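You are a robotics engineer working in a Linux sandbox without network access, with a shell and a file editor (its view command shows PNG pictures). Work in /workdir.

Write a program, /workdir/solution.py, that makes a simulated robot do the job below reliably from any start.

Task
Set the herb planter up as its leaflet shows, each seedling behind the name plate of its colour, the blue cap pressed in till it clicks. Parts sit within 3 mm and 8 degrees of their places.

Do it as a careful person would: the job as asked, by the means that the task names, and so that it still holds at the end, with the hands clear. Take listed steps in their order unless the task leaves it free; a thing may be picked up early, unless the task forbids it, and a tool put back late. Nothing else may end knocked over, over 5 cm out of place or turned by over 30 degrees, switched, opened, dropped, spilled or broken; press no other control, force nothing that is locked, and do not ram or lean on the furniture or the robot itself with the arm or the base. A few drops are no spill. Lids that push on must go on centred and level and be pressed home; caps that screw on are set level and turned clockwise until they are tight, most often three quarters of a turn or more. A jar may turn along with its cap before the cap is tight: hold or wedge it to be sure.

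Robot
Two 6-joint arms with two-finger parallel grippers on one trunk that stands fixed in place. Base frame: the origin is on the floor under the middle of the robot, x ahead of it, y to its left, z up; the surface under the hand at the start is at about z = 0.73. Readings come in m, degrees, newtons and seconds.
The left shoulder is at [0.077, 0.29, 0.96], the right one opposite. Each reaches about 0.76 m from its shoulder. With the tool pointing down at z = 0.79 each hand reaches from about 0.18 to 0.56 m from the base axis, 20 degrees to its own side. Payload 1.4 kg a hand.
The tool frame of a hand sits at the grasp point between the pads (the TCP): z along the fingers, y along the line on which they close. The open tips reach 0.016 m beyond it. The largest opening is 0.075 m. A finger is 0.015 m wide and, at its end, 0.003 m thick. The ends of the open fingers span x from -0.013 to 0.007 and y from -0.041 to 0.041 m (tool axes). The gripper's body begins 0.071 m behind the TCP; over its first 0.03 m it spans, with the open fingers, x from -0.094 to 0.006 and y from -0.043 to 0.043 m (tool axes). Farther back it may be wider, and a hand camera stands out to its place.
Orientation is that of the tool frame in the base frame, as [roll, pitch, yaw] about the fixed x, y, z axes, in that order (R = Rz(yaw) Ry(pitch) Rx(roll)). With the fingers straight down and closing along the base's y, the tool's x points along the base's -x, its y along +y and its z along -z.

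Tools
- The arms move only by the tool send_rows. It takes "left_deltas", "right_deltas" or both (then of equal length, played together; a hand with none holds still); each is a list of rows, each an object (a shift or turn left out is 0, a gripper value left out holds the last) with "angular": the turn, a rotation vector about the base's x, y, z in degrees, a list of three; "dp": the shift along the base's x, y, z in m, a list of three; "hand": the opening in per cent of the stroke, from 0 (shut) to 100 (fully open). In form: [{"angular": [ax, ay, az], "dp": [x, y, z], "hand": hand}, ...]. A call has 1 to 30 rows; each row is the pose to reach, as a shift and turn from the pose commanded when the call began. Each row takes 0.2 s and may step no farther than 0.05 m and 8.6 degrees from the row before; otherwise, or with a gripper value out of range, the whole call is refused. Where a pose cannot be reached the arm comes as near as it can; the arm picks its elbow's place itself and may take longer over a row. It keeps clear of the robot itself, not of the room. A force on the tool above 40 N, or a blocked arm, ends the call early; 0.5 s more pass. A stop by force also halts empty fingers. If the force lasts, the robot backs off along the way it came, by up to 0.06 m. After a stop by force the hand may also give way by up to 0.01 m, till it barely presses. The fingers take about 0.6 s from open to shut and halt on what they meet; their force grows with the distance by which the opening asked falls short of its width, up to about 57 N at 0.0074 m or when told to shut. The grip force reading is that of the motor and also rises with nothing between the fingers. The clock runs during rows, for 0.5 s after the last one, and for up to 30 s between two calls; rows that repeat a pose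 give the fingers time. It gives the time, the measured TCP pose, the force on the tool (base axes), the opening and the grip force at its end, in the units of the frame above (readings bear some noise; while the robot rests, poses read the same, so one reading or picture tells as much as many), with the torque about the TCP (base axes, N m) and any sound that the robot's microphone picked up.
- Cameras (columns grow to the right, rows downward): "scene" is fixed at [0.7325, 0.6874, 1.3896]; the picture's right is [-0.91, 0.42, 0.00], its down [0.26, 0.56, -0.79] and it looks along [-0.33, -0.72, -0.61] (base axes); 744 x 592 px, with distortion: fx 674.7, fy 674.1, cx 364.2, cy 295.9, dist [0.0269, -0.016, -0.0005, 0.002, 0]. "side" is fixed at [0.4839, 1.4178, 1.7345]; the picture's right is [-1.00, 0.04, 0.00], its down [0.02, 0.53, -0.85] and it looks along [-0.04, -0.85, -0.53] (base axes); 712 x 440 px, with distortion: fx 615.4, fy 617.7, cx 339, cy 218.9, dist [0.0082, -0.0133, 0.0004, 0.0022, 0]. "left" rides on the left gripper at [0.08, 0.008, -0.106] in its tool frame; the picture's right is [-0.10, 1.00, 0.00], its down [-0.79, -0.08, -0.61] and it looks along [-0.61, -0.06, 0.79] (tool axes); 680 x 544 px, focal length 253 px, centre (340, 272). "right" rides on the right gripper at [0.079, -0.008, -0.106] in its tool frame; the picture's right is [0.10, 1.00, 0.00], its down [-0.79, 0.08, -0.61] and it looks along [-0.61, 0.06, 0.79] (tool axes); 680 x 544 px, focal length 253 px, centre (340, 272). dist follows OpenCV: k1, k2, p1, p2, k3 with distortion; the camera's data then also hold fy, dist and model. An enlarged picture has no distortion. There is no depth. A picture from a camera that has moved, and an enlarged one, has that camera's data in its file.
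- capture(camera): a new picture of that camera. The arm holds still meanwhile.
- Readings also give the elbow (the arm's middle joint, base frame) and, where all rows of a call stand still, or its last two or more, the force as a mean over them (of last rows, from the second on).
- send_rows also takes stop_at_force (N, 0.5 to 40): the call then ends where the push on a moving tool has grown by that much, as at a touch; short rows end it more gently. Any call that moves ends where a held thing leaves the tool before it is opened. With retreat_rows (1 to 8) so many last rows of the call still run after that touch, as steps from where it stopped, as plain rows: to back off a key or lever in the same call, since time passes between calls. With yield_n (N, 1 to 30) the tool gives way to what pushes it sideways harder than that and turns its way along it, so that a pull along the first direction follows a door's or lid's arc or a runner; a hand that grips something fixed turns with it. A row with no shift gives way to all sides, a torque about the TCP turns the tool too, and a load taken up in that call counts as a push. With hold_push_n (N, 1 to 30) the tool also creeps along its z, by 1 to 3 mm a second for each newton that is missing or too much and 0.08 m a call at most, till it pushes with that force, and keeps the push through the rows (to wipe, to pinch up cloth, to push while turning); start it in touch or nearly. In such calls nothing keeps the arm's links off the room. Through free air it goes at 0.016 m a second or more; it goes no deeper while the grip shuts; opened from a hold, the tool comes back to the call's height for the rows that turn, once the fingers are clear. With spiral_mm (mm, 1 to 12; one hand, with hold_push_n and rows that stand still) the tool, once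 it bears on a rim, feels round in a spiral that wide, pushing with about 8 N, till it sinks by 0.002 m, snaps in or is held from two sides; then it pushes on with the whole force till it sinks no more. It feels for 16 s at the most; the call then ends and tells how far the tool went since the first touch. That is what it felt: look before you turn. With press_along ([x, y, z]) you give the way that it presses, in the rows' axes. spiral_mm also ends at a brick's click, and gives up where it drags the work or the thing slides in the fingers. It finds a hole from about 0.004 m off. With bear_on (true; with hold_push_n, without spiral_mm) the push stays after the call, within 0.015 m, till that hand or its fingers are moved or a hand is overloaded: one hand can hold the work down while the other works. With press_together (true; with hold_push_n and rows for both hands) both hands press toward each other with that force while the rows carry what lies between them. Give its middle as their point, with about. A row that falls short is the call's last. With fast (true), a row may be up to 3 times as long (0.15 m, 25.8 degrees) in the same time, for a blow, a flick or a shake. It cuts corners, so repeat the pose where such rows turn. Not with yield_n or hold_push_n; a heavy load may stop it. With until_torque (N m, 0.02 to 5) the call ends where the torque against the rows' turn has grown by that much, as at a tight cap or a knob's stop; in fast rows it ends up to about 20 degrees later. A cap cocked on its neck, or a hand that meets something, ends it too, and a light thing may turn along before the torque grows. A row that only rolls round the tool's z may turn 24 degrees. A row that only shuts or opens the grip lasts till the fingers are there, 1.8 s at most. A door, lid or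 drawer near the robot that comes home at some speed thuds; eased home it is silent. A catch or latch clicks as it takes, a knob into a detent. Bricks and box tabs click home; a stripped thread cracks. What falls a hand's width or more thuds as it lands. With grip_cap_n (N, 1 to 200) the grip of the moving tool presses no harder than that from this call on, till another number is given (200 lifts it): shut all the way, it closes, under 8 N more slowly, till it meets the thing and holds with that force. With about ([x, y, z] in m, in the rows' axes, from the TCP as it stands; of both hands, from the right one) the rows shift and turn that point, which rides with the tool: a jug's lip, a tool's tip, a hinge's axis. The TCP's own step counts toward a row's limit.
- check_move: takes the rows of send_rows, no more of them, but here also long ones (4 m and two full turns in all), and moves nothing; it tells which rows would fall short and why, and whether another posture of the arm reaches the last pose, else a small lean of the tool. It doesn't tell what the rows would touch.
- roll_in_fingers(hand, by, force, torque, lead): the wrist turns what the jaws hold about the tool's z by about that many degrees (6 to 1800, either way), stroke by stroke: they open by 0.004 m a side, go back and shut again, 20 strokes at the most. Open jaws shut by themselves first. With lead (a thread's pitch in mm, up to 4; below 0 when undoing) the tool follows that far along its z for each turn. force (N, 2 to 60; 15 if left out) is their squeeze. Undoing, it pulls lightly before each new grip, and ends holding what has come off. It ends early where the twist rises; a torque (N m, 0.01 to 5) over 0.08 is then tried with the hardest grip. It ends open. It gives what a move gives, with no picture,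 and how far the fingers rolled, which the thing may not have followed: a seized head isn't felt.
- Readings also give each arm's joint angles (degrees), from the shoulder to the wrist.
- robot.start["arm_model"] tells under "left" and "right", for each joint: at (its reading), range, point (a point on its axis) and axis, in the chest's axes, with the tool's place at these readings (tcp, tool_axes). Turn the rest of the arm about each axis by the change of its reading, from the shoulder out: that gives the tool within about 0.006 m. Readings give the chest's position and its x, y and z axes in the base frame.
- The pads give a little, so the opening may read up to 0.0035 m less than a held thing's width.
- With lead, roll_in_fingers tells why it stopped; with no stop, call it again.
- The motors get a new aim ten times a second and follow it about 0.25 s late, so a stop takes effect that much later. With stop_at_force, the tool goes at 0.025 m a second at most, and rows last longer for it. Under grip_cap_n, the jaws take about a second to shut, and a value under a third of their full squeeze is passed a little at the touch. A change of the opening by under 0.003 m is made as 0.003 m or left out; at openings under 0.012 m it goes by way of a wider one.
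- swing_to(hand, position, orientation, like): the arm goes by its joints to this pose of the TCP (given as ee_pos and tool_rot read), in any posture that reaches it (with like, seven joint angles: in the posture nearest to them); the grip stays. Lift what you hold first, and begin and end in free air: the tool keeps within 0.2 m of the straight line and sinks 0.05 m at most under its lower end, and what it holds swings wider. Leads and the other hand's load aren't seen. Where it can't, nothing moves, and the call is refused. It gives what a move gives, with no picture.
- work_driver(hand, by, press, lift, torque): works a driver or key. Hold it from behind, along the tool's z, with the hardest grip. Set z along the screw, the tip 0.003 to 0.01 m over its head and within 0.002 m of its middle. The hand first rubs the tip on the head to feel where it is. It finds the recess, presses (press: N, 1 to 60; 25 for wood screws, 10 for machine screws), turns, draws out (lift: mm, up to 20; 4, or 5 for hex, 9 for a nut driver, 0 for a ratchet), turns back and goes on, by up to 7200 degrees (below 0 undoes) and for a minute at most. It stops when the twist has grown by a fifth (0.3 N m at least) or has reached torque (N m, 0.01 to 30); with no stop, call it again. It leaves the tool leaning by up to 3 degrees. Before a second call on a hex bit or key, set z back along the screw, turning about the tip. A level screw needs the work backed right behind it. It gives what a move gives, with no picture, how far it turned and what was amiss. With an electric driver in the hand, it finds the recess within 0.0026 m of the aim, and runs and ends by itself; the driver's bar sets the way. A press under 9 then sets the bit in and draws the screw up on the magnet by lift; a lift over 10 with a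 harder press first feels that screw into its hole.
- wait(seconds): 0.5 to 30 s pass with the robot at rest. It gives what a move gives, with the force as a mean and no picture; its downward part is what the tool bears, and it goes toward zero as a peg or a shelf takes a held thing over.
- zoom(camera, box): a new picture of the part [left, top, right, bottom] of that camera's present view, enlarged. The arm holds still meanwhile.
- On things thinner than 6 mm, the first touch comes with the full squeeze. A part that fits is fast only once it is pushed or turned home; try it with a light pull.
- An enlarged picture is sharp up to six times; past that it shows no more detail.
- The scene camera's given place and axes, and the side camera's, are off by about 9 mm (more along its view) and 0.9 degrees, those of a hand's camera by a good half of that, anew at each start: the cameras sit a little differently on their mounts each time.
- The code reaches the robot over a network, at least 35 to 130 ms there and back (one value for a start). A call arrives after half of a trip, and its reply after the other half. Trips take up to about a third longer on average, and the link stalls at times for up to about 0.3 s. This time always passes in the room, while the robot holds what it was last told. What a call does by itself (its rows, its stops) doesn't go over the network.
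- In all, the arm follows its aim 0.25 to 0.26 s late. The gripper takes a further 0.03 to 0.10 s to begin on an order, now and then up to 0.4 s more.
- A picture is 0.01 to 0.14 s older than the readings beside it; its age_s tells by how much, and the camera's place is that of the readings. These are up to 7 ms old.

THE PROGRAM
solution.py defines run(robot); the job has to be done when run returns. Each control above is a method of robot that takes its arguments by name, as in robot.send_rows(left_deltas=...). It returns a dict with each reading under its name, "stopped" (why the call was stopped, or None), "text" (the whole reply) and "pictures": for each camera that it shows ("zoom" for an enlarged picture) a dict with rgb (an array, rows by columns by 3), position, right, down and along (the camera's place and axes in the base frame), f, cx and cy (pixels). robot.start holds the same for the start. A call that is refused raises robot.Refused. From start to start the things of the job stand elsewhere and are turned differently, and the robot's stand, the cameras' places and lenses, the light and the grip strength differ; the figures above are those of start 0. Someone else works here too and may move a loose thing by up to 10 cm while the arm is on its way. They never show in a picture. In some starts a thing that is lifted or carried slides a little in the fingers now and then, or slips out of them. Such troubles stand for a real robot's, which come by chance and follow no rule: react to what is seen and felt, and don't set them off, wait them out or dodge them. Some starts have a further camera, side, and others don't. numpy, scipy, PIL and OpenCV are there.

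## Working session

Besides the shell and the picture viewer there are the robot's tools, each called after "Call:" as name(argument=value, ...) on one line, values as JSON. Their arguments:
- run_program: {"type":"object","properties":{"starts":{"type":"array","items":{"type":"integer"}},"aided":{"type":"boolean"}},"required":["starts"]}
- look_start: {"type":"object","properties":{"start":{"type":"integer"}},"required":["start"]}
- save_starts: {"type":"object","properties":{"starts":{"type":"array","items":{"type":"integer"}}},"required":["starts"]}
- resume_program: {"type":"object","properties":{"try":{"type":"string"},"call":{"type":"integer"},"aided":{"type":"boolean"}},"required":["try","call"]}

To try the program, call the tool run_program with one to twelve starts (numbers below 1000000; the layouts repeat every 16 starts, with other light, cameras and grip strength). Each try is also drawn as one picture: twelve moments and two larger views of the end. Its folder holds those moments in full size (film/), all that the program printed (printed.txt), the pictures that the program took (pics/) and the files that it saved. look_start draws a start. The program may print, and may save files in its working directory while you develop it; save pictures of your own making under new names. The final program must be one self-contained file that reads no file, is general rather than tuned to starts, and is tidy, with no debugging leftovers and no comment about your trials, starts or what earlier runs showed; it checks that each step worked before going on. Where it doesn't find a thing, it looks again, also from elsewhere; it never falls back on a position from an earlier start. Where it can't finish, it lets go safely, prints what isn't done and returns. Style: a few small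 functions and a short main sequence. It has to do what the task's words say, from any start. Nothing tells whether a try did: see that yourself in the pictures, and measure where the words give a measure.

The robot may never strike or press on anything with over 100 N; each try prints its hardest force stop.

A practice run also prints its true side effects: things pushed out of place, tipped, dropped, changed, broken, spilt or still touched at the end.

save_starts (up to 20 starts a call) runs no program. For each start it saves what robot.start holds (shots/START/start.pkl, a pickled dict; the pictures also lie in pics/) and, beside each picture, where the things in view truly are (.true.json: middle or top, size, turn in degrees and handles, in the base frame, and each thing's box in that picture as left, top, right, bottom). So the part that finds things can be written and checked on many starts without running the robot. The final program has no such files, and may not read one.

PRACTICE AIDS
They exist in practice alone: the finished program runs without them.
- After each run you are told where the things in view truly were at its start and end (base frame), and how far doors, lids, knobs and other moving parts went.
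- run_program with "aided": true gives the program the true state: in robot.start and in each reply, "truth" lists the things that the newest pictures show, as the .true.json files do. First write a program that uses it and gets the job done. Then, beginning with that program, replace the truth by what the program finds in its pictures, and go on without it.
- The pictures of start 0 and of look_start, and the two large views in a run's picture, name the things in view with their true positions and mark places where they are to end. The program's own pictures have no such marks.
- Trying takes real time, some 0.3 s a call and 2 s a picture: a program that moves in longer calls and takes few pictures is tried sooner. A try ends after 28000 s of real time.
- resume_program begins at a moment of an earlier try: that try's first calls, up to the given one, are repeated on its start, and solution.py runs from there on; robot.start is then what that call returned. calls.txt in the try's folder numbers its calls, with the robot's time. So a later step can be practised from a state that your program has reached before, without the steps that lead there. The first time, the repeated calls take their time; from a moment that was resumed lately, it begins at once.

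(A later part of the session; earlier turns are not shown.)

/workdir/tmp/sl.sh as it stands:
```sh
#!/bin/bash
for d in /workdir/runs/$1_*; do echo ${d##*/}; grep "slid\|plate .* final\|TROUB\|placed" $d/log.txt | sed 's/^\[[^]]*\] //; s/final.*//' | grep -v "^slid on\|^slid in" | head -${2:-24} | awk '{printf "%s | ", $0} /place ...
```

```bash
cd /workdir; ls; ls dev tmp; wc -l dev/p*.py; cat dev/limit.txt; tmp/sl.sh 041 | head -80
```

```text
dev
pics
runs
shots
solution.py
start0
tmp
dev:
__pycache__
base.py
dbg.py
devlog.py
exp.py
exp_main.py
geo.py
head.txt
lab.py
limit.txt
p1_shapes.py
p2_fit.py
p3_reach.py
p4_arm.py
p5_find.py
p6_job.py
vis.py

tmp:
__pycache__
a
a.png
b
b.png
ba.py
ba2.py
build.py
c36.png
c37.png
c42.png
c43.png
cams.pkl
cap.pkl
colours.py
cup.pkl
det.sh
e1.py
e10.py
e11.py
e2.py
e3.py
e4.py
e5.py
e6.py
e7.py
e8.py
e9.py
ed.py
err_007_start15.pkl
err_007_start23.pkl
errfit.py
errm.py
errmodel.py
findstat.py
fing.py
fing2.py
fitgeo.py
g.jpg
grid.py
hands.pkl
inhand.py
lg.sh
lid.pkl
log.txt
m0.png
m1.png
m2.png
m3.png
m5.png
montage.py
offs.py
p6_lasso.py
picof.py
pl.png
plates.py
pot.pkl
r1.txt
r2.txt
rp1.py
selfT.pkl
show.py
sl.sh
slid.py
sol_test.py
stat.py
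stick.pkl
sub.py
sv.py
sv34.png
sv37.png
t_cap.py
t_col.py
t_det.py
t_far.py
t_far2.py
t_far3.py
t_hue.py
t_hyst.py
t_ik.py
t_l5.py
t_lay.py
t_n5.py
t_noose.py
t_plan.py
t_plan2.py
t_plan3.py
t_plan4.py
t_plan5.py
t_roll.py
t_self.py
t_self2.py
t_self3.py
t_x.py
topdown.py
trough.pkl
truth.py
v.jpg
v1.py
v2.py
v3.py
v4.py
v5.py
world.py
  248 dev/p1_shapes.py
  312 dev/p2_fit.py
  166 dev/p3_reach.py
  246 dev/p4_arm.py
  162 dev/p5_find.py
  352 dev/p6_job.py
 1486 total
[0]
041_start129
chives left | down 1 [18.5 0.6 5.8]  | nudge 2.50 [18.8 -1.6 4.3] | seen [21.7 0.2 0.6] [-22.3 0.3 0.6] [ 89. 95. 100. 48. 73.] [ 0.1 -0. -0.9 0. 0. 0. ] | placed [86. 84. 86. 99. 98.] [ 0.1 -0.2 -0.4 0.1 0. -0.1] | 
basil left | down 1 [18.6 1.6 8.3]  | nudge 2.50 [17.2 -0.3 7.5] | down 1 [18.2 0.5 6.1]  | nudge 2.50 [18.6 -1.8 4.2] | seen [22.2 -0.4 0.7] [-21.8 -0.5 0.8] [85. 98. 79. 59. 62.] [ 0.4 -0. -1.1 -0. 0.5 0. ] | placed [80. 88. 92. 91. 99.] [-0.1 0.5 -0.2 1.9 -0. -0.3] | 
thyme left | down 1 [19. 1. 8.7]  | nudge 2.50 [18.1 -1.5 7.5] | down 1 [17.8 0.9 8.7]  | nudge 2.50 [17.4 -1.2 7.7] | down 1 [18.5 1.7 8.7]  | nudge 2.50 [17. 0.4 7.2] | nudge 3.50 [15.3 -2.9 2.2] | seen [23. -0.6 0.2] [-21. -0.5 -0.4] [83. 88. 90. 75. 95.] [ 0.2 0. -0.2 -0. 0.4 0. ] | placed [ 99. 106. 106. 92. 100.] [ 0.8 0.3 -0.2 1.1 -0.3 -0.4] | 
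041_start141
basil left | down -1 [17.9 2.3 9.6]  | nudge 2.50 [19. 1.8 8. ] | nudge 3.50 [16. 0.4 1.9] | seen [22.8 -0.5 1. ] [-21.2 -0.1 0.7] [102. 101. nan 76. 51.] [ 0.3 -0. -0.4 -0. 0.4 -0. ] | placed [101. 102. 100. 102. 100.] [-0.7 -0.1 -0. 0.5 -0.1 0.9] | 
thyme right | down -1 [18.9 1.5 9.1]  | nudge 2.50 [18.2 0.1 3.5] | seen [22. -0.1 -0.3] [-22. -0.2 -0.4] [100. 102. 102. 95. 102.] [-1.1 0. 1. 0. -0.1 -0. ] | placed [100. 107. 104. 102. 100.] [ 0.5 0.5 -0.3 1.6 -0.3 0.5] | 
chives left | down -1 [18.3 1.1 9.2]  | nudge 2.50 [18.5 0.2 3. ] | seen [22.9 -0.6 1.1] [-21.1 -0.5 0.4] [ 95. 102. nan nan 73.] [ 0.2 -0. -1. -0. 0.4 -0. ] | placed [100. 101. nan 85. 102.] [-0.6 -0.5 -0.5 0. -0.3 0. ] | 
041_start143
thyme right | down -1 [17.2 1.7 9.1]  | nudge 2.50 [16.1 0.8 7.6] | nudge 3.50 [15.9 -0.6 2.1] | seen [22.7 -0.2 0.4] [-21.3 -0.2 0.5] [101. 95. 100. 85. 75.] [-0.6 -0. -0.2 -0. 0.2 -0. ] | placed [ 74. 85. 85. 103. 87.] [-0.8 0.1 -0.4 1.1 -0.1 0.6] | 
basil left | down 1 [16.7 0.1 5.7]  | nudge 2.50 [16.3 0.2 3.7] | seen [21.3 -0.4 -0.2] [-22.7 0.4 -0.4] [ 94. 102. 102. 95. 42.] [-0.4 -0.1 0.4 -0. -0.4 -0. ] | placed [ 96. 101. 105. 101. 91.] [ 0.2 0.1 -0.6 0.3 -0.7 -0.6] | 
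chives left | down -1 [17.9 -0.5 5.6]  | nudge 2.50 [17.3 -0.6 4.4] | seen [21.4 -0.4 0.3] [-22.6 -0.2 1. ] [77. 94. nan nan 96.] [-0.3 -0.1 -0.2 0. -1.8 -0. ] | placed [ 80. 101. 92. 90. 99.] [-0.6 -0.2 -0.2 0.1 -0.2 0.5] | 
041_start152
chives right | down -1 [19. 1.1 8.6]  | nudge 2.50 [19.3 0.3 3.4] | seen [21.6 -0.5 0.3] [-22.4 -0.5 0.3] [ 91. 101. 94. 80. 26.] [-0.5 0.1 0.2 0. -1.4 0. ] | placed [100. 85. 89. 91. 80.] [-0.6 0.4 -0.5 1.5 -0.5 -0.2] | 
basil right | down -1 [16.7 0.5 5.9]  | nudge 2.50 [18.1 -0.1 4.2] | seen [22.2 -0.3 0.9] [-21.8 -0.1 0.5] [95. 97. 82. 51. 87.] [-0.3 0.1 -0. 0. -1.1 0. ] | placed [ 98. 105. 96. 87. 77.] [-0.7 -0. -0.5 0.3 0.6 -0.3] | 
thyme right | down -1 [18.2 1.8 9.1]  | nudge 2.50 [18.9 0.5 3.1] | seen [22.4 -0.1 0.1] [-21.6 -0.1 -0.1] [ 96. 100. 96. 60. 92.] [-0.6 -0. 0.4 0. 0. 0. ] | placed [ 93. 103. 81. 81. 98.] [-0.1 0.2 -0.3 0.7 -0.5 0.3] | 
041_start165
chives right | down 1 [18.4 -0. 6.9]  | nudge 2.50 [19.1 -0.7 4.5] | seen [21. -0.5 9.2] [-23. -0.7 9.2] [ 93. 104. 99. 100. 93.] [ 1.2 0.1 -0.4 0. 0.2 0. ] | down 1 [18.9 2.7 9.1]  | nudge 2.50 [21.2 1.9 8.1] | nudge 3.50 [17.4 0.8 2.2] | seen [23. -0.6 -0.3] [-21. -0.5 1.8] [ 88. 102. 91. 89. 42.] [ 0.3 -0. -1.5 0. -2.9 0. ] | placed [69. 47. 95. 85. 95.] [ 0.1 -0.3 -0.4 0.1 -0. -0.8] | 
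thyme right | down 1 [18.6 1.2 9. ]  | nudge 2.50 [18.6 0.5 3.1] | seen [22.1 -0. -0.1] [-21.9 -0.2 -0.4] [80. 90. 83. 81. 80.] [ 1. 0. -1.2 -0. 0.8 0. ] | placed [70. 54. 92. 94. 97.] [-0.5 0.3 -0.8 0.9 -0. -0.3] | 
basil right | down 1 [18. 1.7 9.3]  | nudge 2.50 [19.8 0.7 3.8] | seen [17.6 -0.4 -0.3] [-26.4 -0.2 -0.2] [ 80. 103. nan nan 82.] [-0. 0. -0. -0. -1. 0.] | placed [ 95. 100. 92. 88. 79.] [ 0.9 -0.2 -0.4 0.2 -0.4 -0.4] | 
041_start170
chives left | down 1 [18. -0.2 5.5]  | seen [21.9 0.5 0. ] [-22.1 0.6 0.7] [88. 99. 59. 58. 76.] [ 0.3 -0.1 -1.2 -0. -0.5 0. ] | placed [107. 104. 94. 98. 83.] [ 0.2 1.1 -0.7 0.9 0.5 -0.5] | 
basil left | down 1 [18.2 0.7 8.4]  | nudge 2.50 [17. -1.1 3.1] | seen [21.1 -0.5 0.9] [-22.9 -0.4 0.8] [97. 96. 49. 63. 69.] [ 0.3 -0. -2.3 -0. 0.5 0. ] | placed [65. 86. 87. 91. 79.] [ 0.1 -0.6 -0.5 -0.2 -0.3 -0.6] | 
thyme left | down 1 [17.4 1.2 8.8]  | nudge 2.50 [15.8 -0.8 7.7] | down 1 [20.9 1.8 9. ]  | nudge 2.50 [18.4 -0.7 6.6] | nudge 3.50 [15.4 -1.4 5.3] | seen [23.5 -0.4 5.5] [-20. -0.4 -1. ] [95. 96. 77. 84. 82.] [-1.8 -0.1 0. 0. 9.2 0. ] | down 1 [18.8 1.6 8.7]  | nudge 2.50 [15.9 -0. 7.4] | down 1 [20.7 -0.1 4.1]  | seen [21.1 0.5 -0.3] [-22.9 0.3 0.2] [90. 97. 61. 75. 74.] [-1.9 -0. -0.9 0. 8.3 0. ] | placed [106. 104. 87. 94. 95.] [-0.5 0.6 -0.2 0.3 -0.4 0.1] | 
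```

```bash
cd /workdir; cat dev/p6_job.py
```

```text
from p5_find import *
# ---------------------------------------------------------------- picking and placing

DOWN = [0, 0, -1]
SQUEEZE = {PLATE: 60, LID: 60, CAP: 60, STICK: 45, CUP: 15, POT: 15}  # newtons
# How far a part that sits in its seat may seem to be off: sideways, in height and in degrees.
SEATED = {PLATE: (5, 2.5, 5), LID: (5, 2, 1.5), CAP: (2.5, 2.2, 6), STICK: (3, 3, 7), CUP: (3.5, 3.5, 7), POT: (4.5, 4.5, 7)}


def facing(T, part, hint):
    """Of the poses that the part's symmetry makes equal to T, the one nearest to the hint."""
    R = T[:3, :3].T @ hint[:3, :3]
    spin = np.degrees(np.arctan2(R[1, 0] - R[0, 1], R[0, 0] + R[1, 1]))
    return T @ pose(R=turn(0, 0, {LID: 0, PLATE: 180 * round(spin / 180)}.get(part.shape, spin)))


def misfit(part, T):
    """The shift and turn of the part from the pose T."""
    return untwist(inv(facing(T, part, part.world)) @ part.world)


def confirm(views, body, things, trouble):
    """The body has to show in a view; the lid in most, as its row of holes also fits partly where it is not."""
    count, least = (4, .75) if body.shape is LID else (1, .55)
    if showing(views, body, things, count) < least:
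        raise Trouble(f"the {body.name} {trouble}")


def squared(T):
    """Where a flat part at this pose in the tool frame ends up when the fingers close on its faces."""
    R = turn(*np.degrees(np.cross(T[:3, 1], (0, np.sign(T[1, 1]), 0))))
    return pose(R @ T[:3, 3] * (1, 0, 1), R @ T[:3, :3])


def grasp(arm, part, grip, G, bodies):
    """Take hold of the part with the tool at the pose G in its frame."""
    planned = part.world
    arm.travel(raised(planned @ G, 45), bodies, opening=grip.opening)
    for attempt in range(4):
        views = arm.look(part, (part.world @ G)[:3, 3])
        off = difference(part.world @ G, arm.hand.T)[0]
        log("pick", len(views), showing(views, part, arm.things), np.r_[difference(part.world @ G, arm.hand.T)], arm.offset)  #dbg
        if attempt == 0:
            confirm(views, part, arm.things, "is not where it was")
        if norm(misfit(part, planned)[:3]) > 12:
            raise Trouble(f"the {part.name} has been moved")
        if attempt == 3 or norm(off) < 2.5 or attempt and off[2] > 9:
            break
        arm.settle(part.world @ G)
    if norm(off) < 7:
        arm.fingers(0, grip_cap_n=grip.squeeze or SQUEEZE[part.shape])
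    if not -5 < arm.gap - grip.width < 4 or arm.gap < 1.5:
        arm.shunned.append(part.world @ G)
        raise Trouble(f"the fingers missed the {part.name}")
    part.attach(Body(np.eye(4), parent=arm.hand, slack=CLOSING * freedom(part)))
    part.T = squared(part.T) if part.shape is PLATE else part.T
    part.slack, arm.held, arm.held_gap, arm.source = np.zeros(6), part, arm.gap, planned
    view = arm.view(arm.hand.T[:3, 3], 160)
    fit([(view, part)], arm.things, (12, 7, 4, 3, 2), [part.parent])
    log("held", arm.gap, agreement([view], part, arm.things), untwist(part.parent.T))  #dbg
    part.parent.slack = PINCH * freedom(part)


def holding(arm, T):
    """The tool pose that puts the held part at the pose T."""
    return facing(T, arm.held, arm.meant) @ inv(arm.held.world) @ arm.hand.T


def hover(arm, target, holder, bodies, within):
    """Bring the held part to the pose that target() gives, by sight."""
    arm.travel(holding(arm, raised(target(), 15)), bodies)
    for attempt in range(5):
        views = arm.look(holder, target()[:3, 3], helped=True)
        off = untwist(inv(target()) @ arm.held.world)
        log("hover", off, holder and agreement(views, holder, arm.things), np.array([100 * agreement([v], arm.held, arm.things) for v in views]).round(), untwist(arm.held.parent.T))  #dbg
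        confirm(views, arm.held, arm.things, "sits askew in the fingers")
        if holder:
            confirm(views, holder, arm.things, "is not where it was")
        if attempt == 4 or norm(off[:2] / within) < 1 + attempt / 4 and abs(off[2]) < 4:
            break
        arm.settle(holding(arm, target()))


def press(arm, force, rows=6, **options):
    """Push the held part down with this force. Returns whether something was heard to click."""
    reply = arm.send([arm.hand.T] * rows, hold_push_n=force, press_along=DOWN, **options)
    log("press", force, options, misfit(arm.held, arm.goal()) if arm.held else "", reply[arm.name + "_wrist_force"], brief(reply))  #dbg
    return any(line.startswith("heard") and ("snap" in line or "click" in line) for line in reply["text"].splitlines())


def leaning(end, inset, height, tilt):
    """A plate's pose in its seat's frame, with its corner at this end lowest, so far from its place and so high."""
    corner = pose((end * PLATE.hi[0], 0, 0))
    return corner @ pose((-end * inset, 0, height), turn(0, end * tilt, 0)) @ inv(corner)


def slot_in(arm, goal, holder, bodies):
    """A plate goes in by one corner, is moved against that end of its slot and is then let down the rest of the way.

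    The corner comes down a little in front of the slot and is nudged back until it drops in.
    """
    def corner(end):
        return put(inv(goal()) @ facing(arm.held.world, arm.held, goal()), np.array([end * PLATE.hi[0], 0, 0]))

    def tool(end, *way, across=0):
        return holding(arm, goal() @ pose((0, across, 0)) @ leaning(end, *way))

    tools = np.array([tool(end, 3.5, 6, 8) for end in (1, -1)])
    unseen = np.array([1, -1]) * (goal()[:3, 0] @ tools[0, :3, 0]) < 0
    end = (1, -1)[(pose_costs(tools, arm, arm.gap, [b for b in bodies if b is not arm.held]) + 3 * unseen).argmin()]
    front = -np.sign(goal()[:3, 1] @ holder.world[:3, 1])
    hover(arm, lambda: goal() @ pose((0, .9 * front, 0)) @ leaning(end, 3.5, 13.5, 8), holder, bodies, np.array([2, .9]))
    arm.move(raised(arm.hand.T, 4.5 - corner(end)[2]), 4)
    log("slid down", end, corner(end) * (end, front, 1), unseen[int(end < 0)])  #dbg
    for nudge in (2.5, 3.5, 4.5):
        if corner(end)[2] > 5.5 and (front * corner(end)[1] > 0 or corner(end)[2] < 7):
            arm.move(tool(end, 3.5, 4, 8, across=corner(end)[1] - front * nudge), 2)
            log("slid nudge", nudge, corner(end) * (end, front, 1))  #dbg
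    if corner(end)[2] > 5.5:
        return False
    across = corner(end)[1]
    for _ in range(3):
        if end * corner(end)[0] < PLATE.hi[0] + 1:
            arm.move(tool(end, -2.5, 5, 8, across=across), 2.5)
            log("slid on", corner(end) * (end, 1, 1), corner(-end) * (end, 1, 1))  #dbg
    for _ in range(4):
        if corner(-end)[2] > 7:
            arm.move(tool(end, -3, -1, 6.5, across=across), 2.5)
            log("slid in", corner(end) * (end, 1, 1), corner(-end) * (end, 1, 1))  #dbg
    if corner(-end)[2] > 7.5 or not lower(arm, goal):
        return False
    views = arm.look(holder, goal()[:3, 3], helped=True)
    log("slid seen", corner(end) * (end, front, 1), corner(-end) * (end, front, 1), np.array([100 * agreement([v], arm.held, arm.things) for v in views]).round(), untwist(arm.held.parent.T))  #dbg
    return max(corner(end)[2], corner(-end)[2]) < 5


def feel_in(arm, goal, holder, bodies):
    """A part with little play is let down lightly; if it stays on the rim, it feels round for its seat.

    The cap is then pressed until it clicks.
    """
    depth = DEPTH[arm.held.shape]
    hover(arm, lambda: raised(goal(), depth + 4), holder, bodies, .8)
    clicked = press(arm, 4, 8)
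    if not clicked and misfit(arm.held, goal())[2] > depth - 4:
        clicked = press(arm, 6, spiral_mm=4)
    if misfit(arm.held, goal())[2] > depth - 3:
        return False
    return arm.held.shape is not CAP or clicked or any(press(arm, force) for force in (14, 22, 30))


def lower(arm, goal):
    """Let the held part down onto its place, or until the fingers are about to touch what is there."""
    T, fingers = holding(arm, goal()), Hand(arm.gap + 12).fingers
    near = [b for b in arm.things if b is not arm.held]
    heights = np.arange(0, 20.)
    room = clearances(puts(np.array([raised(T, dz) for dz in heights]), fingers), near).min(1)
    T = raised(T, heights[np.argmax(room > 2)])
    for _ in range(3):
        shift, spin = difference(T, arm.hand.T)
        if abs(shift[2]) > 2.5 or norm(spin) > 4:
            arm.move(T, 8)
    log("lower", heights[np.argmax(room > 2)], np.r_[difference(T, arm.hand.T)])  #dbg
    return arm.hand.T[2, 3] < T[2, 3] + 8


def let_go(arm, T, holder):
    """Open the fingers and draw the hand up. The part is then taken to lie at the pose T on the holder."""
    part, arm.held = arm.held, None
    arm.fingers(arm.gap + 12)
    part.T, part.parent, part.slack = T, None, table_slack(part.shape)
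    part.attach(holder)
    arm.move(raised(arm.hand.T, 45))


def put_back(arm, bodies):
    """Set the held part down where it was taken from."""
    arm.meant = arm.source
    hover(arm, lambda: raised(arm.source, 14), None, bodies, 1)
    press(arm, 3, 12)
    let_go(arm, arm.source, None)


def place(arm, T, holder, bodies, final):
    """Put the held part at the pose T, in its seat on the holder or at a rest."""
    part, seat, arm.meant = arm.held, inv(holder.world) @ T if holder else T, T
    goal = (lambda: holder.world @ seat) if holder else (lambda: seat)
    arm.goal = goal  #dbg
    if final and PLAY[part.shape] < 2:
        way_in = slot_in if part.shape is PLATE else feel_in
        if not any(way_in(arm, goal, holder, bodies) for _ in range(4)):
            raise Trouble(f"the {part.name} does not go in")
    else:
        hover(arm, lambda: raised(goal(), DEPTH[part.shape] + 5 if final else 12), holder, bodies, 1.5 if final else 4)
    if not lower(arm, goal):
        raise Trouble(f"the {part.name} is caught on something")
    let_go(arm, goal(), holder)
    part.slack = seat_slack(part.shape) if final else part.slack
    views = arm.look(part, part.world[:3, 3], helped=True)
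    log("placed", np.array([100 * agreement([v], part, arm.things) for v in views]).round(), misfit(part, goal()))  #dbg
    if showing(views, part, arm.things) < .75:
        raise Trouble(f"the {part.name} does not show clearly where it was put")
    part.slack = np.minimum(part.slack, SETTLED) if final else part.slack


# ---------------------------------------------------------------- the job

CHEST = Body(np.eye(4), Block((0, -420, 806), (168, 420, 854)))
TRUNK = Body(np.eye(4), Block((0, -420, 700), (144, 420, 854)))
# Where the left hand waits and looks from, as x, y, z, heading and lean; the right one does so opposite.
LOOKOUTS = [(335, 320, 1030, -45, 36), (470, 270, 1010, -70, 30), (290, 190, 1000, -15, 30)]


class Job:
    def __init__(self, robot):
        self.kit = new_kit()
        self.steps = [[self.kit[name] for name in step] for step in LEAFLET]
        self.things, self.walls, self.troubled = [], [CHEST, TRUNK], True
        self.arms = [Arm(robot, side, self.things) for side in ("left", "right")]
        self.eyes = [Eye(robot, name, self.things) for name in ("scene", "side") if name in robot.start["pictures"]] + self.arms
        for eye in self.eyes:
            eye.hiders = [CHEST] + [arm.hand for arm in self.arms]
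        for arm in self.arms:
            arm.helpers = [eye for eye in self.eyes if eye is not arm]
            arm.calibrate()

    def bodies(self, arm=None):
        return self.things + self.walls + [other.hand for other in self.arms if arm and other is not arm]

    def park(self, arm, lookout=LOOKOUTS[0]):
        x, y, z, heading, lean = np.array(lookout) * (1, np.sign(arm.shoulder[1]), 1, np.sign(arm.shoulder[1]), 1)
        T = pose((x, y, z), turn(0, 0, heading) @ turn(0, 180 - lean, 0))
        if norm(difference(T, arm.hand.T)[0]) > 40:
            arm.travel(T, self.bodies(arm))

    def survey(self):
        """Look over the whole table, from further places while a thing is missing."""
        for lookout, span in zip(LOOKOUTS, (850, 1100, 1400)):
            for arm in self.arms:
                self.park(arm, lookout)
            take_stock([(eye, eye.view(MIDDLE, span)) for eye in self.eyes], self.kit, self.things)
            if len(self.things) == len(self.kit):
                break
        if self.kit["trough"] in self.things and len(self.walls) == 2:
            self.walls.append(self.leaflet())

    def leaflet(self):
        """A wall that keeps the hands off the leaflet, which leans back behind all parts."""
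        T = self.kit["trough"].world
        back = max(put(inv(T) @ b.world, grid(*zip(b.shape.lo, b.shape.hi)))[:, 1].max() for b in self.things)
        return Body(T @ pose((0, max(back + 15, 200), 0), turn(-35, 0, 0)), Block((-300, 0, 0), (300, 20, 400)))

    def seated(self, part):
        if part not in self.things or part.holder not in self.things or part.held:
            return False
        off = misfit(part, part.home)
        return all(np.less((norm(off[:2]), abs(off[2]), norm(off[3:])), SEATED[part.shape]))

    def rests(self, part):
        """Free poses where the part may be put down for a new grip, each with what it then lies on."""
        trough, found = self.kit["trough"], []
        if part.shape is LID:
            return [(trough.world @ pose((0, 0, RIM_Z - DEPTH[LID]), turn(0, 0, side * spin)), trough)
                    for side in (1, -1) for spin in (40, 65, 90, 115, 140)]
        hull = cv2.convexHull(np.float32([b.world[:2, 3] for b in self.things]))
        spots = np.array([p for p in grid(range(230, 760, 20), range(-350, 351, 20), [TABLE])
                          if cv2.pointPolygonTest(hull, tuple(p[:2]), True) > -10 and distance(p, self.arms) < 620])
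        others = [b for b in self.things if b is not part]
        room = clearances(spots[:, None] + grid([0], [0], (10, 40)), others, 90)[:, 1:].min(1)
        for k in np.argsort(-room) if part.shape not in (PLATE, STICK) else ():
            if room[k] > 48 and all(norm(T[:3, 3] - spots[k]) > 70 for T, _ in found):
                found.append((pose(spots[k]), None))
        return found[:8]

    def take_up(self, part):
        """Pick the part up for the move to its seat, or to a rest from where it can be taken there."""
        goal, rests = facing(part.home, part, part.world), self.rests(part)
        move = next_move(part, goal, [T for T, _ in rests], self.arms, self.bodies())
        if not move:
            raise Trouble(f"the {part.name} is out of reach")
        arm, grip, G, stop, G_end = move
        log(part.name, arm.name, "final" if stop is goal else "rest", "width", grip.width, "depth", grip.depth, arm.stance(part.world @ G), arm.stance(stop @ G_end))  #dbg
        on = part.holder if stop is goal else next(b for T, b in rests if T is stop)
        self.plan = arm, (inv(on.world) if on else np.eye(4)) @ stop @ G_end @ inv(G), on, stop is goal
        self.park(self.arms[arm is self.arms[0]])
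        grasp(arm, part, grip, G, self.bodies(arm))
        arm.move(raised(arm.hand.T, 45))

    def carry(self, part):
        """Move the part to its seat, or a stage nearer to it."""
        for body in (part, part.holder):
            if body not in self.things:
                raise Trouble(f"the {body.name} is not to be seen")
        if not part.held:
            self.take_up(part)
        arm, T, on, final = self.plan
        place(arm, on.world @ T if on else T, on, self.bodies(arm), final)

    def recover(self):
        """Get the hands clear and look at everything anew."""
        for arm in self.arms:
            if not arm.held and arm.gap < 70:
                arm.fingers(arm.gap + 12)
            if arm.hand.T[2, 3] < TABLE + 150:
                arm.move(raised(arm.hand.T, 40))
        self.survey()

    def turn_of(self, part):
        """Within a step, a held part comes first, then those that gave least trouble, and of these the nearest."""
        return not part.held, part.troubles // 2, distance(part.world[:3, 3], self.arms) if part in self.things else np.inf

    def complete(self, step):
        """Seat the parts of one step, looking again where something goes wrong. Returns whether all are seated."""
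        part = step[0]
        for _ in range(7 + 3 * len(step)):
            try:
                if self.troubled:
                    self.recover()
                self.troubled = False
                if all(map(self.seated, step)):
                    break
                part = min((part for part in step if not self.seated(part)), key=self.turn_of)
                checkpoint(self, part.name)  #dbg
                self.carry(part)
            except Trouble as trouble:
                log("TROUBLE", trouble)  #dbg
                print(f"Looking again, as {trouble}.")
                self.troubled, part.troubles = True, part.troubles + 1
        return all(map(self.seated, step))

    def finish(self):
        """Put back what a hand still holds, get the hands clear and tell how things stand."""
        try:
            for arm in self.arms:
                if arm.held:
                    put_back(arm, self.bodies(arm))
            self.survey()
        except Trouble as trouble:
            print(f"No last look, as {trouble}.")
        log("end", *[f"{part.name} {misfit(part, part.home)}" for step in self.steps for part in step if part in self.things and part.holder in self.things])  #dbg
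        undone = [part.name for step in self.steps for part in step if not self.seated(part)]
        print("Not seen in place: " + ", ".join(undone) + "." if undone else "The planter is set up.")


def run(robot):
    job = Job(robot)
    main(job)  #dbg
def main(job):  #dbg
    for step in job.steps:
        if not job.complete(step):
            break
    job.finish()
```

```bash
cd /workdir; cat dev/p3_reach.py dev/p4_arm.py
```

```text
from p2_fit import *
# ---------------------------------------------------------------- what an arm can reach
# A stance is the bearing, radius and height of the wrist about the shoulder, and the hand's pitch,
# sideways tilt and roll. Paths that are straight in these terms go round the trunk.

UPPER_ARM, FOREARM, WRIST_LINK, WRIST_TO_TCP = 264, 252.3, 73.7, np.array([44, 0, 166.7])


def stance_of(T, shoulder):
    x, z = T[..., :3, 0], T[..., :3, 2]
    wrist = T[..., :3, 3] - T[..., :3, :3] @ WRIST_TO_TCP - shoulder
    bearing = np.arctan2(wrist[..., 1], wrist[..., 0])
    c, s = np.cos(bearing), np.sin(bearing)
    pitch = np.arctan2(z[..., 0] * c + z[..., 1] * s, z[..., 2]) % (2 * np.pi)
    unrolled = np.stack([np.cos(pitch) * c, np.cos(pitch) * s, -np.sin(pitch)], -1)
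    roll = np.arctan2((np.cross(unrolled, x) * z).sum(-1), (unrolled * x).sum(-1))
    tilt = np.arcsin(np.clip(z[..., 0] * s - z[..., 1] * c, -1, 1))
    return np.stack([np.degrees(bearing), norm(wrist[..., :2]), wrist[..., 2], *np.degrees([pitch, tilt, roll])], -1)


def poses_of(stances, shoulder):
    bearing, radius, height = np.radians(stances[:, 0]), stances[:, 1], stances[:, 2]
    T = np.tile(np.eye(4), (len(stances), 1, 1))
    R = Rotation.from_euler("z", bearing[:, None]) * Rotation.from_euler("YXZ", stances[:, 3:], degrees=True)
    T[:, :3, :3] = R.as_matrix()
    T[:, :3, 3] = shoulder + R.apply(WRIST_TO_TCP) + np.c_[radius * np.cos(bearing), radius * np.sin(bearing), height]
    return T


def leeway(stances):
    """How many mm the arm could still stretch in these stances, and how many degrees its joints have left."""
    _, radius, height, pitch, tilt, roll = np.moveaxis(stances, -1, 0)
    out, up = radius - 20 - WRIST_LINK * np.sin(np.radians(pitch)), height - WRIST_LINK * np.cos(np.radians(pitch))
    span = np.hypot(out, up)
    bend = np.arccos(np.clip((span ** 2 - UPPER_ARM ** 2 - FOREARM ** 2) / (2 * UPPER_ARM * FOREARM), -1, 1))
    lift = np.arctan2(out, up) - np.arctan2(FOREARM * np.sin(bend), UPPER_ARM + FOREARM * np.cos(bend))
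    wrist = pitch - np.degrees(lift + bend) - 13.8
    return UPPER_ARM + FOREARM - span, np.min([88 - abs(wrist), 70 - abs(tilt), 118 - abs(roll), (radius - 185) / 3], 0)


def within_reach(stances, stretch):
    """The stances, drawn in as far as is needed to leave the arm so much stretch."""
    for _ in range(4):
        stances = stances - np.outer(np.clip(stretch - leeway(stances)[0], 0, None), (0, 1, 0, 0, 0, 0))
    return stances


def puts(poses, P):
    return P @ poses[:, :3, :3].transpose(0, 2, 1) + poses[:, None, :3, 3]


def clearances(P, bodies, most=25):
    """How near each cloud of points comes to the table and to each body: an array of clouds by obstacles."""
    found, flat = [P[..., 2].min(1) - TABLE], P.reshape(-1, 3)
    for body in bodies:
        corners = put(body.world, grid(*zip(body.shape.lo, body.shape.hi)))
        near = np.flatnonzero(flat[:, 2] < corners[:, 2].max() + most)
        near = near[(np.abs(flat[near] - corners.mean(0)) < np.ptp(corners, axis=0) / 2 + most).all(1)]
        d = np.full(len(flat), float(most))
        d[near] = body.shape.dist(put(inv(body.world), flat[near]))
        found.append(d.reshape(P.shape[:2]).min(1))
    return np.array(found).T


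def shortfall(value, least, ample):
    """A cost that is nothing from an ample value on and rules out a value under the least."""
    return np.where(value < least, 1000, 3 * np.clip((ample - value) / (ample - least), 0, 1) ** 2)


def pose_costs(poses, arm, opening, bodies):
    """How awkward it is to come down to each of these tool poses with the fingers open."""
    stances = stance_of(poses, arm.shoulder)
    stretch, joints = np.minimum(leeway(stances), leeway(stances + (0, -2, 50, 0, 0, 0)))
    cost = 5 * shortfall(stretch, -6, 10) + shortfall(stretch, -6, 35) + shortfall(joints, 4, 16)
    cost += stances[:, 4:] ** 2 @ (3e-4, 4e-5)
    for T in arm.shunned:
        cost += 8 * np.exp(-norm(poses[:, :3, 3] - T[:3, 3]) ** 2 / 900 - ((poses - T)[:, :3, :3] ** 2).sum((1, 2)) * 2)
    hand, fine = Hand(opening), cost < 1000
    for points, least, ample in ((hand.bulk, 2, 20), (hand.fingers, .5, 7)):
        if fine.any():
            swept = np.hstack([puts(raised(poses[fine], dz), points) for dz in (0, 18)])
            cost[fine] += shortfall(clearances(swept, bodies), least, ample).sum(1)
            fine = cost < 1000
    return cost


# ---------------------------------------------------------------- choosing grips


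class Grip:
    """A way to hold a part: tool poses in the part's frame that its symmetry makes equal.

    The fingers reach so deep past the point (x, 0), and their tips come down to the height `low`.
    """

    def __init__(self, x, low, spins, lean, depth, width, cost=0, squeeze=None):
        T = pose(R=turn(0, 180 - lean, 0)) @ pose((.32 * depth - 2.5, 0, depth - 15.5))
        T = raised(T, low - put(T, Hand(0).fingers)[:, 2].min())
        self.poses = np.array([pose((x, 0, 0), turn(0, 0, spin)) @ T for spin in spins])
        self.depth = depth  #dbg
        self.width, self.opening, self.cost, self.squeeze = width, min(75, width + 24), cost + (lean / 35) ** 2, squeeze


def round_grips(width, *kinds, step=12):
    return [Grip(0, low, range(0, 360, step), lean, depth, width, cost) for low, depth, cost, leans in kinds for lean in leans]


def reaching_grips(width, lows, depths, cost=0):
    """Grips for the edge of the reach. They are light, so that they do not squeeze the part out of the fingertips."""
    return [Grip(0, low, range(0, 360, 3), lean, depth, width, cost + k / 2 + (9 - depth) ** 2 / 25, 5)
            for k, low in enumerate(lows) for depth in depths for lean in range(56, 81, 2)]


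LEANS, STEEP = (-36, -24, -12, 0, 10, 18, 25, 31, 36, 41, 46, 51), (54, 57, 60, 62, 64)
GRIPS = {
    PLATE: [Grip(0, 18, [spin], lean, 10, 4) for spin in (0, 180) for lean in LEANS],
    LID: [Grip(x, 6, [spin], lean, 7, 58, ((x - 7) / 70) ** 2)
          for x in (-100, -60, -25, 7, 40, 70, 105) for spin in (0, 180) for lean in LEANS]
    + [Grip(x, 6, [spin], lean, 7, 22, 1 + (x / 55) ** 2) for x in (-124, -60, 4) for spin in (90, 270) for lean in LEANS],
    CUP: round_grips(51.4, (32, 9, 0, LEANS), (38, 6, 5, LEANS), (32, 9, 0, STEEP), (35, 6, 2, STEEP)),
    POT: round_grips(32, (37, 9, 0, LEANS), (43, 7, 4, LEANS), (37, 9, 0, STEEP), (41, 6, 2, STEEP)),
    CAP: round_grips(27, (10, 6, 0, LEANS + (-18, -6)), (11, 5, 2, STEEP), step=6),
    STICK: round_grips(16, (57, 7, 0, LEANS), (57, 5, 2, STEEP)),
}
REACHING = {CUP: reaching_grips(51.4, (32, 35, 38), (6, 3, 0, -3)),
            POT: reaching_grips(32, (39, 43), (9, 6)) + reaching_grips(26, (58, 66, 73), (9, 6), 5)}
DROP = {CUP: 7, POT: 7}  # these are let go so far above their seats, as the fingers reach below their rims


def grip_costs(part, T, arms, bodies, grips, final=False):
    """For each arm and grip, the cost of holding the part at the pose T, and the best of the equal tool poses."""
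    T = raised(T, DROP.get(part.shape, 0) * final)
    bodies = [b for b in bodies if b is not part] + [Body(T, part.shape)]
    costs = [[pose_costs(T @ grip.poses, arm, grip.width + 12 if final else grip.opening, bodies) + grip.cost / 2
              for grip in grips] for arm in arms]
    return [np.array([[best(cost) for cost in row] for row in costs]) for best in (np.min, np.argmin)]


def distance(P, arms):
    """How far the points are from the nearer arm."""
    return np.min([norm(P[..., :2] - arm.shoulder[:2]) for arm in arms], 0)


def next_move(part, goal, rests, arms, bodies):
    """The first of the fewest and easiest moves that bring the part to its goal, by way of rests if need be.

    Returns the arm, the grip, the tool pose in the part's frame, where the part goes and the tool pose there; or None.
    """
    stops, grips = [goal, part.world], GRIPS[part.shape]
    if part.shape in REACHING and distance(part.world[:3, 3], arms) > 700:
        costs = grip_costs(part, part.world, arms, bodies, REACHING[part.shape])[0].min(0)
        grips = grips + [REACHING[part.shape][k] for k in np.argsort(costs)[:8]]
    tables = [grip_costs(part, T, arms, bodies, grips, T is goal) for T in stops]
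    if (tables[0][0] + tables[1][0]).min() > 9:
        stops += rests
        tables += [grip_costs(part, T, arms, bodies, grips) for T in rests]
    costs = np.array([table[0] for table in tables])
    hops = (costs[:, None] + costs).min((2, 3)) + 5 + 1000 * np.eye(len(stops))
    to_go = np.r_[0, np.full(len(stops) - 1, 1000.)]
    for _ in range(3):
        to_go = np.minimum(to_go, (hops + to_go).min(1))
    stop = (hops[1] + to_go).argmin()
    if hops[1, stop] + to_go[stop] < 1000:
        arm, k = np.unravel_index((costs[1] + costs[stop]).argmin(), costs.shape[1:])
        grip = grips[k]
        return arms[arm], grip, grip.poses[tables[1][1][arm, k]], stops[stop], grip.poses[tables[stop][1][arm, k]]
from p3_reach import *
from devlog import *  #dbg
# ---------------------------------------------------------------- moving and looking with an arm

# How a part may shift in the fingers: as they close, as a rule and at worst.
CLOSING, PINCH, SLIDE = np.array([(.2, 2, .2, 2, .3, 2), (1, .5, 1, 1, 2, 1), (3, .5, 5, 2, 10, 2)])


class Trouble(Exception):
    """A step did not work out."""


def freedom(part):
    """A plate stays flat between the fingers."""
    return np.array([1, .1, 1, 0, 1, 0]) if part.shape is PLATE else 1


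def blend(A, B, n=12):
    """Poses along the straight way from A to B."""
    s = np.linspace(0, 1, n)[:, None]
    path = twists(np.c_[A[:3, 3] + s * (B - A)[:3, 3], s * angles(B[:3, :3] @ A[:3, :3].T)])
    path[:, :3, :3] = path[:, :3, :3] @ A[:3, :3]
    return path


def difference(A, B):
    """The shift and the turn, in base axes, that take the pose A to the pose B."""
    return (B[..., :3, 3] - A[:3, 3],
            Rotation.from_matrix(B[..., :3, :3] @ A[:3, :3].T).as_rotvec(degrees=True))


def paced(path, step):
    """Poses of the path, one for each row, that start and end gently and are at most a step apart."""
    gaps = [max(norm(shift) / step, norm(spin) / 7) for shift, spin in map(difference, path, path[1:])]
    way, picked, at = np.r_[0, np.cumsum(gaps)] + np.arange(len(path)) * 1e-9, [], 0
    while at < way[-1] - 1e-6 or not picked:
        at = min(way[-1], at + min(1, .3 + .6 * at, .15 + .5 * (way[-1] - at)))
        k = min(np.interp(at, way, range(len(path))), len(path) - 1.000001)
        picked.append(blend(path[int(k)], path[int(k) + 1], 101)[round(100 * (k % 1))])
    return np.array(picked)


class Eye:
    """A camera. Its mover is the body that a fit shifts to set the camera's place right; doubt says by how many mm."""
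    SLACK = np.array([1, 1, 1.5, .1, .1, .1])

    def __init__(self, robot, name, things):
        self.robot, self.name, self.things = robot, name, things
        self.camera = self.mover = Body(camera_pose(robot.start["pictures"][name]))
        self.wide, self.hiders, self.doubt = View(robot.start["pictures"][name], self.camera), [], 6

    def picture(self, box):
        if box:
            return self.robot.zoom(camera=self.name, box=box)["pictures"]["zoom"]
        return self.robot.capture(camera=self.name)["pictures"][self.name]

    def view(self, point=None, span=None):
        """A new picture: the whole view, or an enlarged one that shows so many mm round the point."""
        self.mover.slack = self.doubt * self.SLACK
        if point is None:
            self.wide = View(self.picture(None), self.camera, self.hiders)
            return self.wide
        size, depth = self.wide.size, max(put(inv(self.camera.world), point)[2], 30)
        half = size / 2 * np.clip(span * self.wide.f / depth / size[0], 1 / 6, 1)
        middle = np.clip(self.wide.project(point) + .5, half, size - half)
        box = [float(v) for v in (*(middle - half), *(middle + half))]
        return View(self.picture(box), self.camera, self.hiders, self.wide.white)

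    def register(self, view, spread=1, others=(), insist=False):
        """Set the camera's place right by the known things, and by the held one in other cameras' views.

        Returns whether the pictures then agree with them. If they do not, the best try is kept only where insisted on.
        """
        pairs, T, tries = [(view, b) for b in self.things if not b.held], self.mover.T, []
        pairs += [(other, b) for other in others for b in self.things if self.mover in b.chain()]
        for attempt in (1, 1.7, .5):
            self.mover.T, self.mover.slack = T, self.SLACK * self.doubt * spread * attempt
            search(pairs, self.mover, self.things)
            with keeping(pairs, self.mover):
                fit(pairs, self.things, (5, 3, 2))
                scores = np.array([agreement([v], b, self.things) for v, b in pairs])
            good = (scores > .6).sum() >= np.clip((scores >= 0).sum() / 2, 1, 4)
            tries.append((good + np.nansum(scores ** 2), self.mover.T))
            log("register", self.name, good, (100 * scores[scores >= 0]).round(), untwist(inv(T) @ self.mover.T), quiet=good and attempt == 1)  #dbg
            if good:
                break
        self.mover.T, self.mover.slack = best_of(tries) if good or insist else T, self.SLACK * self.doubt
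        return good

    def trust(self):
        """Keep what a fit has found out about the camera's place."""
        self.doubt = .3


class Arm(Eye):
    """One arm. Its hand's true stance is the one its motors read plus an offset, which each look sets right."""
    SLACK = np.array([1, 1, 1, .33, .33, .33])

    def __init__(self, robot, side, things):
        super().__init__(robot, side, things)
        self.shoulder = np.array([60, 300 if side == "left" else -300, 960.])
        self.hand = self.mover = Body(None)
        self.offset, self.read, self.still, self.held = np.zeros(6), None, True, None
        self.helpers, self.shunned = [], []  # the other eyes; tool poses where a grip has failed
        self.note(robot.start)
        self.camera.attach(self.hand)
        self.mount = self.camera.T

    def stance(self, T):
        return stance_of(T, self.shoulder) - self.offset

    def poses(self, stances):
        return poses_of(np.array(stances) + self.offset, self.shoulder)

    def note(self, reply):
        """Take in the readings of a reply."""
        R = Rotation.from_euler("xyz", reply[self.name + "_tool_rot"], degrees=True).as_matrix()
        read = pose(1000 * np.array(reply[self.name + "_ee_pos"]), R)
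        shift, spin = difference(read if self.read is None else self.read, read)
        self.doubt = min(max(self.doubt, 4), self.doubt + norm(shift) / 70 + norm(spin) / 20)
        self.read, self.gap = read, 1000 * reply[self.name + "_finger_gap"]
        self.hand.T, self.hand.shape = self.poses([stance_of(read, self.shoulder)])[0], Hand(self.gap)

    def trust(self):
        self.offset, self.doubt = stance_of(self.hand.T, self.shoulder) - stance_of(self.read, self.shoulder), .7

    def send(self, poses, opening=None, **options):
        """Play these tool poses as the rows of one call."""
        shifts, spins = difference(self.read, poses_of(within_reach(self.stance(np.array(poses)), 3), self.shoulder))
        rows = [{"dp": list(np.round(shift / 1000, 6)), "angular": list(np.round(spin, 3))} for shift, spin in zip(shifts, spins)]
        if opening is not None:
            rows = [{**row, "hand": float(np.clip(opening / .75, 0, 100))} for row in rows]
        try:
            reply = self.robot.send_rows(**{self.name + "_deltas": rows}, **options)
        except self.robot.Refused as refusal:
            raise Trouble(f"a move was refused ({refusal})")
        self.note(reply)
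        odd(reply, options)  #dbg
        self.still = False
        if self.held and (self.gap < self.held_gap / 2 or "left the tool" in str(reply["stopped"])):
            part, self.held = self.held, None
            part.attach(None)
            self.things.remove(part)
            raise Trouble(f"the {part.name} slipped out of the fingers")
        return reply

    def follow(self, path, step=35, **options):
        poses = paced(path, step)
        for _ in range(12):
            reply = self.send(poses[:30], **options)
            shift, spin = difference(poses[:30][-1], self.hand.T)
            if reply["stopped"] or norm(shift) > 40 or norm(spin) > 15:
                break
            if len(poses) <= 30:
                return
            poses = paced(np.array([self.hand.T, *poses[30:]]), step)
        raise Trouble("the arm did not get where it was sent")

    def move(self, T, step=15, **options):
        self.follow(blend(self.hand.T, T), step, **options)

    def run_up(self, T):
        """A pose a little above and beside this one. Coming from there, every joint's friction acts the same way."""
        return self.poses([self.stance(T) + (.6, 1, 11, 0, 1.7, 2.4)])[0]

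    def settle(self, T, **options):
        """Come down to a near pose by way of its run-up."""
        via = self.run_up(T)
        return self.send([*paced(blend(self.hand.T, via), 20), via, *blend(via, T, 9)[[3, 6, 7, 8]]], **options)

    def fingers(self, opening, **options):
        return self.send([self.hand.T] * 2, opening, **options)

    def route(self, T, bodies):
        """The lowest clear way up, round the trunk and down to the pose."""
        points = np.vstack([self.hand.shape.skin] + ([put(self.held.T, self.held.shape.skin)] if self.held else []))
        ends, best = np.array([self.hand.T, T]), None
        for height in np.arange(ends[:, 2, 3].min(), TABLE + 300, 15):
            start, end = self.stance(ends)
            tops = self.stance(np.array([raised(E, max(height - E[2, 3], 0)) for E in ends]))
            stances = np.vstack([np.linspace(a, b, n, endpoint=False) for a, b, n in
                                 ((start, tops[0], 6), (*tops, 40), (tops[1], end, 6))])
            path = np.vstack([self.poses(within_reach(stances, min(20, *leeway(np.array([start, end]))[0]))), [T]])
            room = clearances(puts(path[6:47], points), [b for b in bodies if b is not self.held]).min()
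            if not best or room > best[0] + 1:
                best = room, path
            if room > 18:
                break
        return best[1]

    def travel(self, T, bodies, **options):
        self.follow(np.vstack([self.route(self.run_up(T), bodies), [T]]), **options)

    def view(self, point=None, span=None):
        """As for any camera, once the arm has come to rest."""
        for _ in range(8):
            if not self.still:
                before = self.read
                self.note(self.robot.wait(seconds=.5))
                self.still = norm(difference(before, self.read)[0]) < .35
                log("moving", np.r_[difference(before, self.read)], quiet=self.still)  #dbg
        return super().view(point, span)

    def calibrate(self):
        """Find how the camera really sits on its mount, from the fingers' edges at two openings."""
        pairs, mount = [], Body(self.camera.T, slack=(3, 3, 6, .4, .4, .4))
        for opening in (26, 75):
            self.fingers(opening)
            pairs.append((View(self.picture([240., 190., 440., 350.]), mount), Body(np.eye(4), self.hand.shape)))
        search(pairs, mount)
        fit(pairs)
        self.camera.T = mount.T

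    def look(self, subject, focus, helped=False):
        """Take pictures, refit the hand and the subject to them and return them.

        The other cameras help where that is asked for, and where the hand's own does not show the subject.
        """
        things, held = self.things, self.held
        helpers = [eye for eye in self.helpers * helped if eye.doubt <= 2 or eye.register(eye.view())]
        views = [self.view(), self.view(focus, 160)]
        if held and not agreement(views, held, things) > .7:
            refind(views, held, held.parent, SLIDE * freedom(held), things)
        for eye in helpers:
            eye.doubt = min(eye.doubt, 2)
            views.append(eye.view(focus, 260))
        if self.doubt > 2:
            self.register(views[0], 1, views[2:], insist=True)
        self.hand.slack = min(self.doubt, 2) * self.SLACK
        kept = None if helpers else [self.hand] + (subject.chain() if subject else [])
        if helpers and subject and subject.shape in (TROUGH, PLATE) and subject.chain()[-1].shape is TROUGH:
            realign(views, subject.chain()[-1], things)
        fit([(view, b) for view in views for b in things if not b.held], things, (7, 5, 3, 2, 2), kept)
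        if subject and showing(views, subject, things) < (.9 if helpers else .7):
            refind(views, subject, subject, subject.slack, things)
        if held and showing(views, held, things) < .8:
            refind(views, held, held.parent, SLIDE * freedom(held), things)
        if held and helpers and showing(views[2:], held, things, 2) < .5:
            self.register(views[0], 2, views[2:])
        if subject and not helped and showing(views, subject, things) < (.75 if subject.shape is LID else .55):
            return self.look(subject, focus, helped=True)
        fit([(view, b) for view in views for b in things], things, (3, 2, 2), kept)
        for eye in [self] + helpers:
            eye.trust()
        snap(self, views)  #dbg
        return views
```

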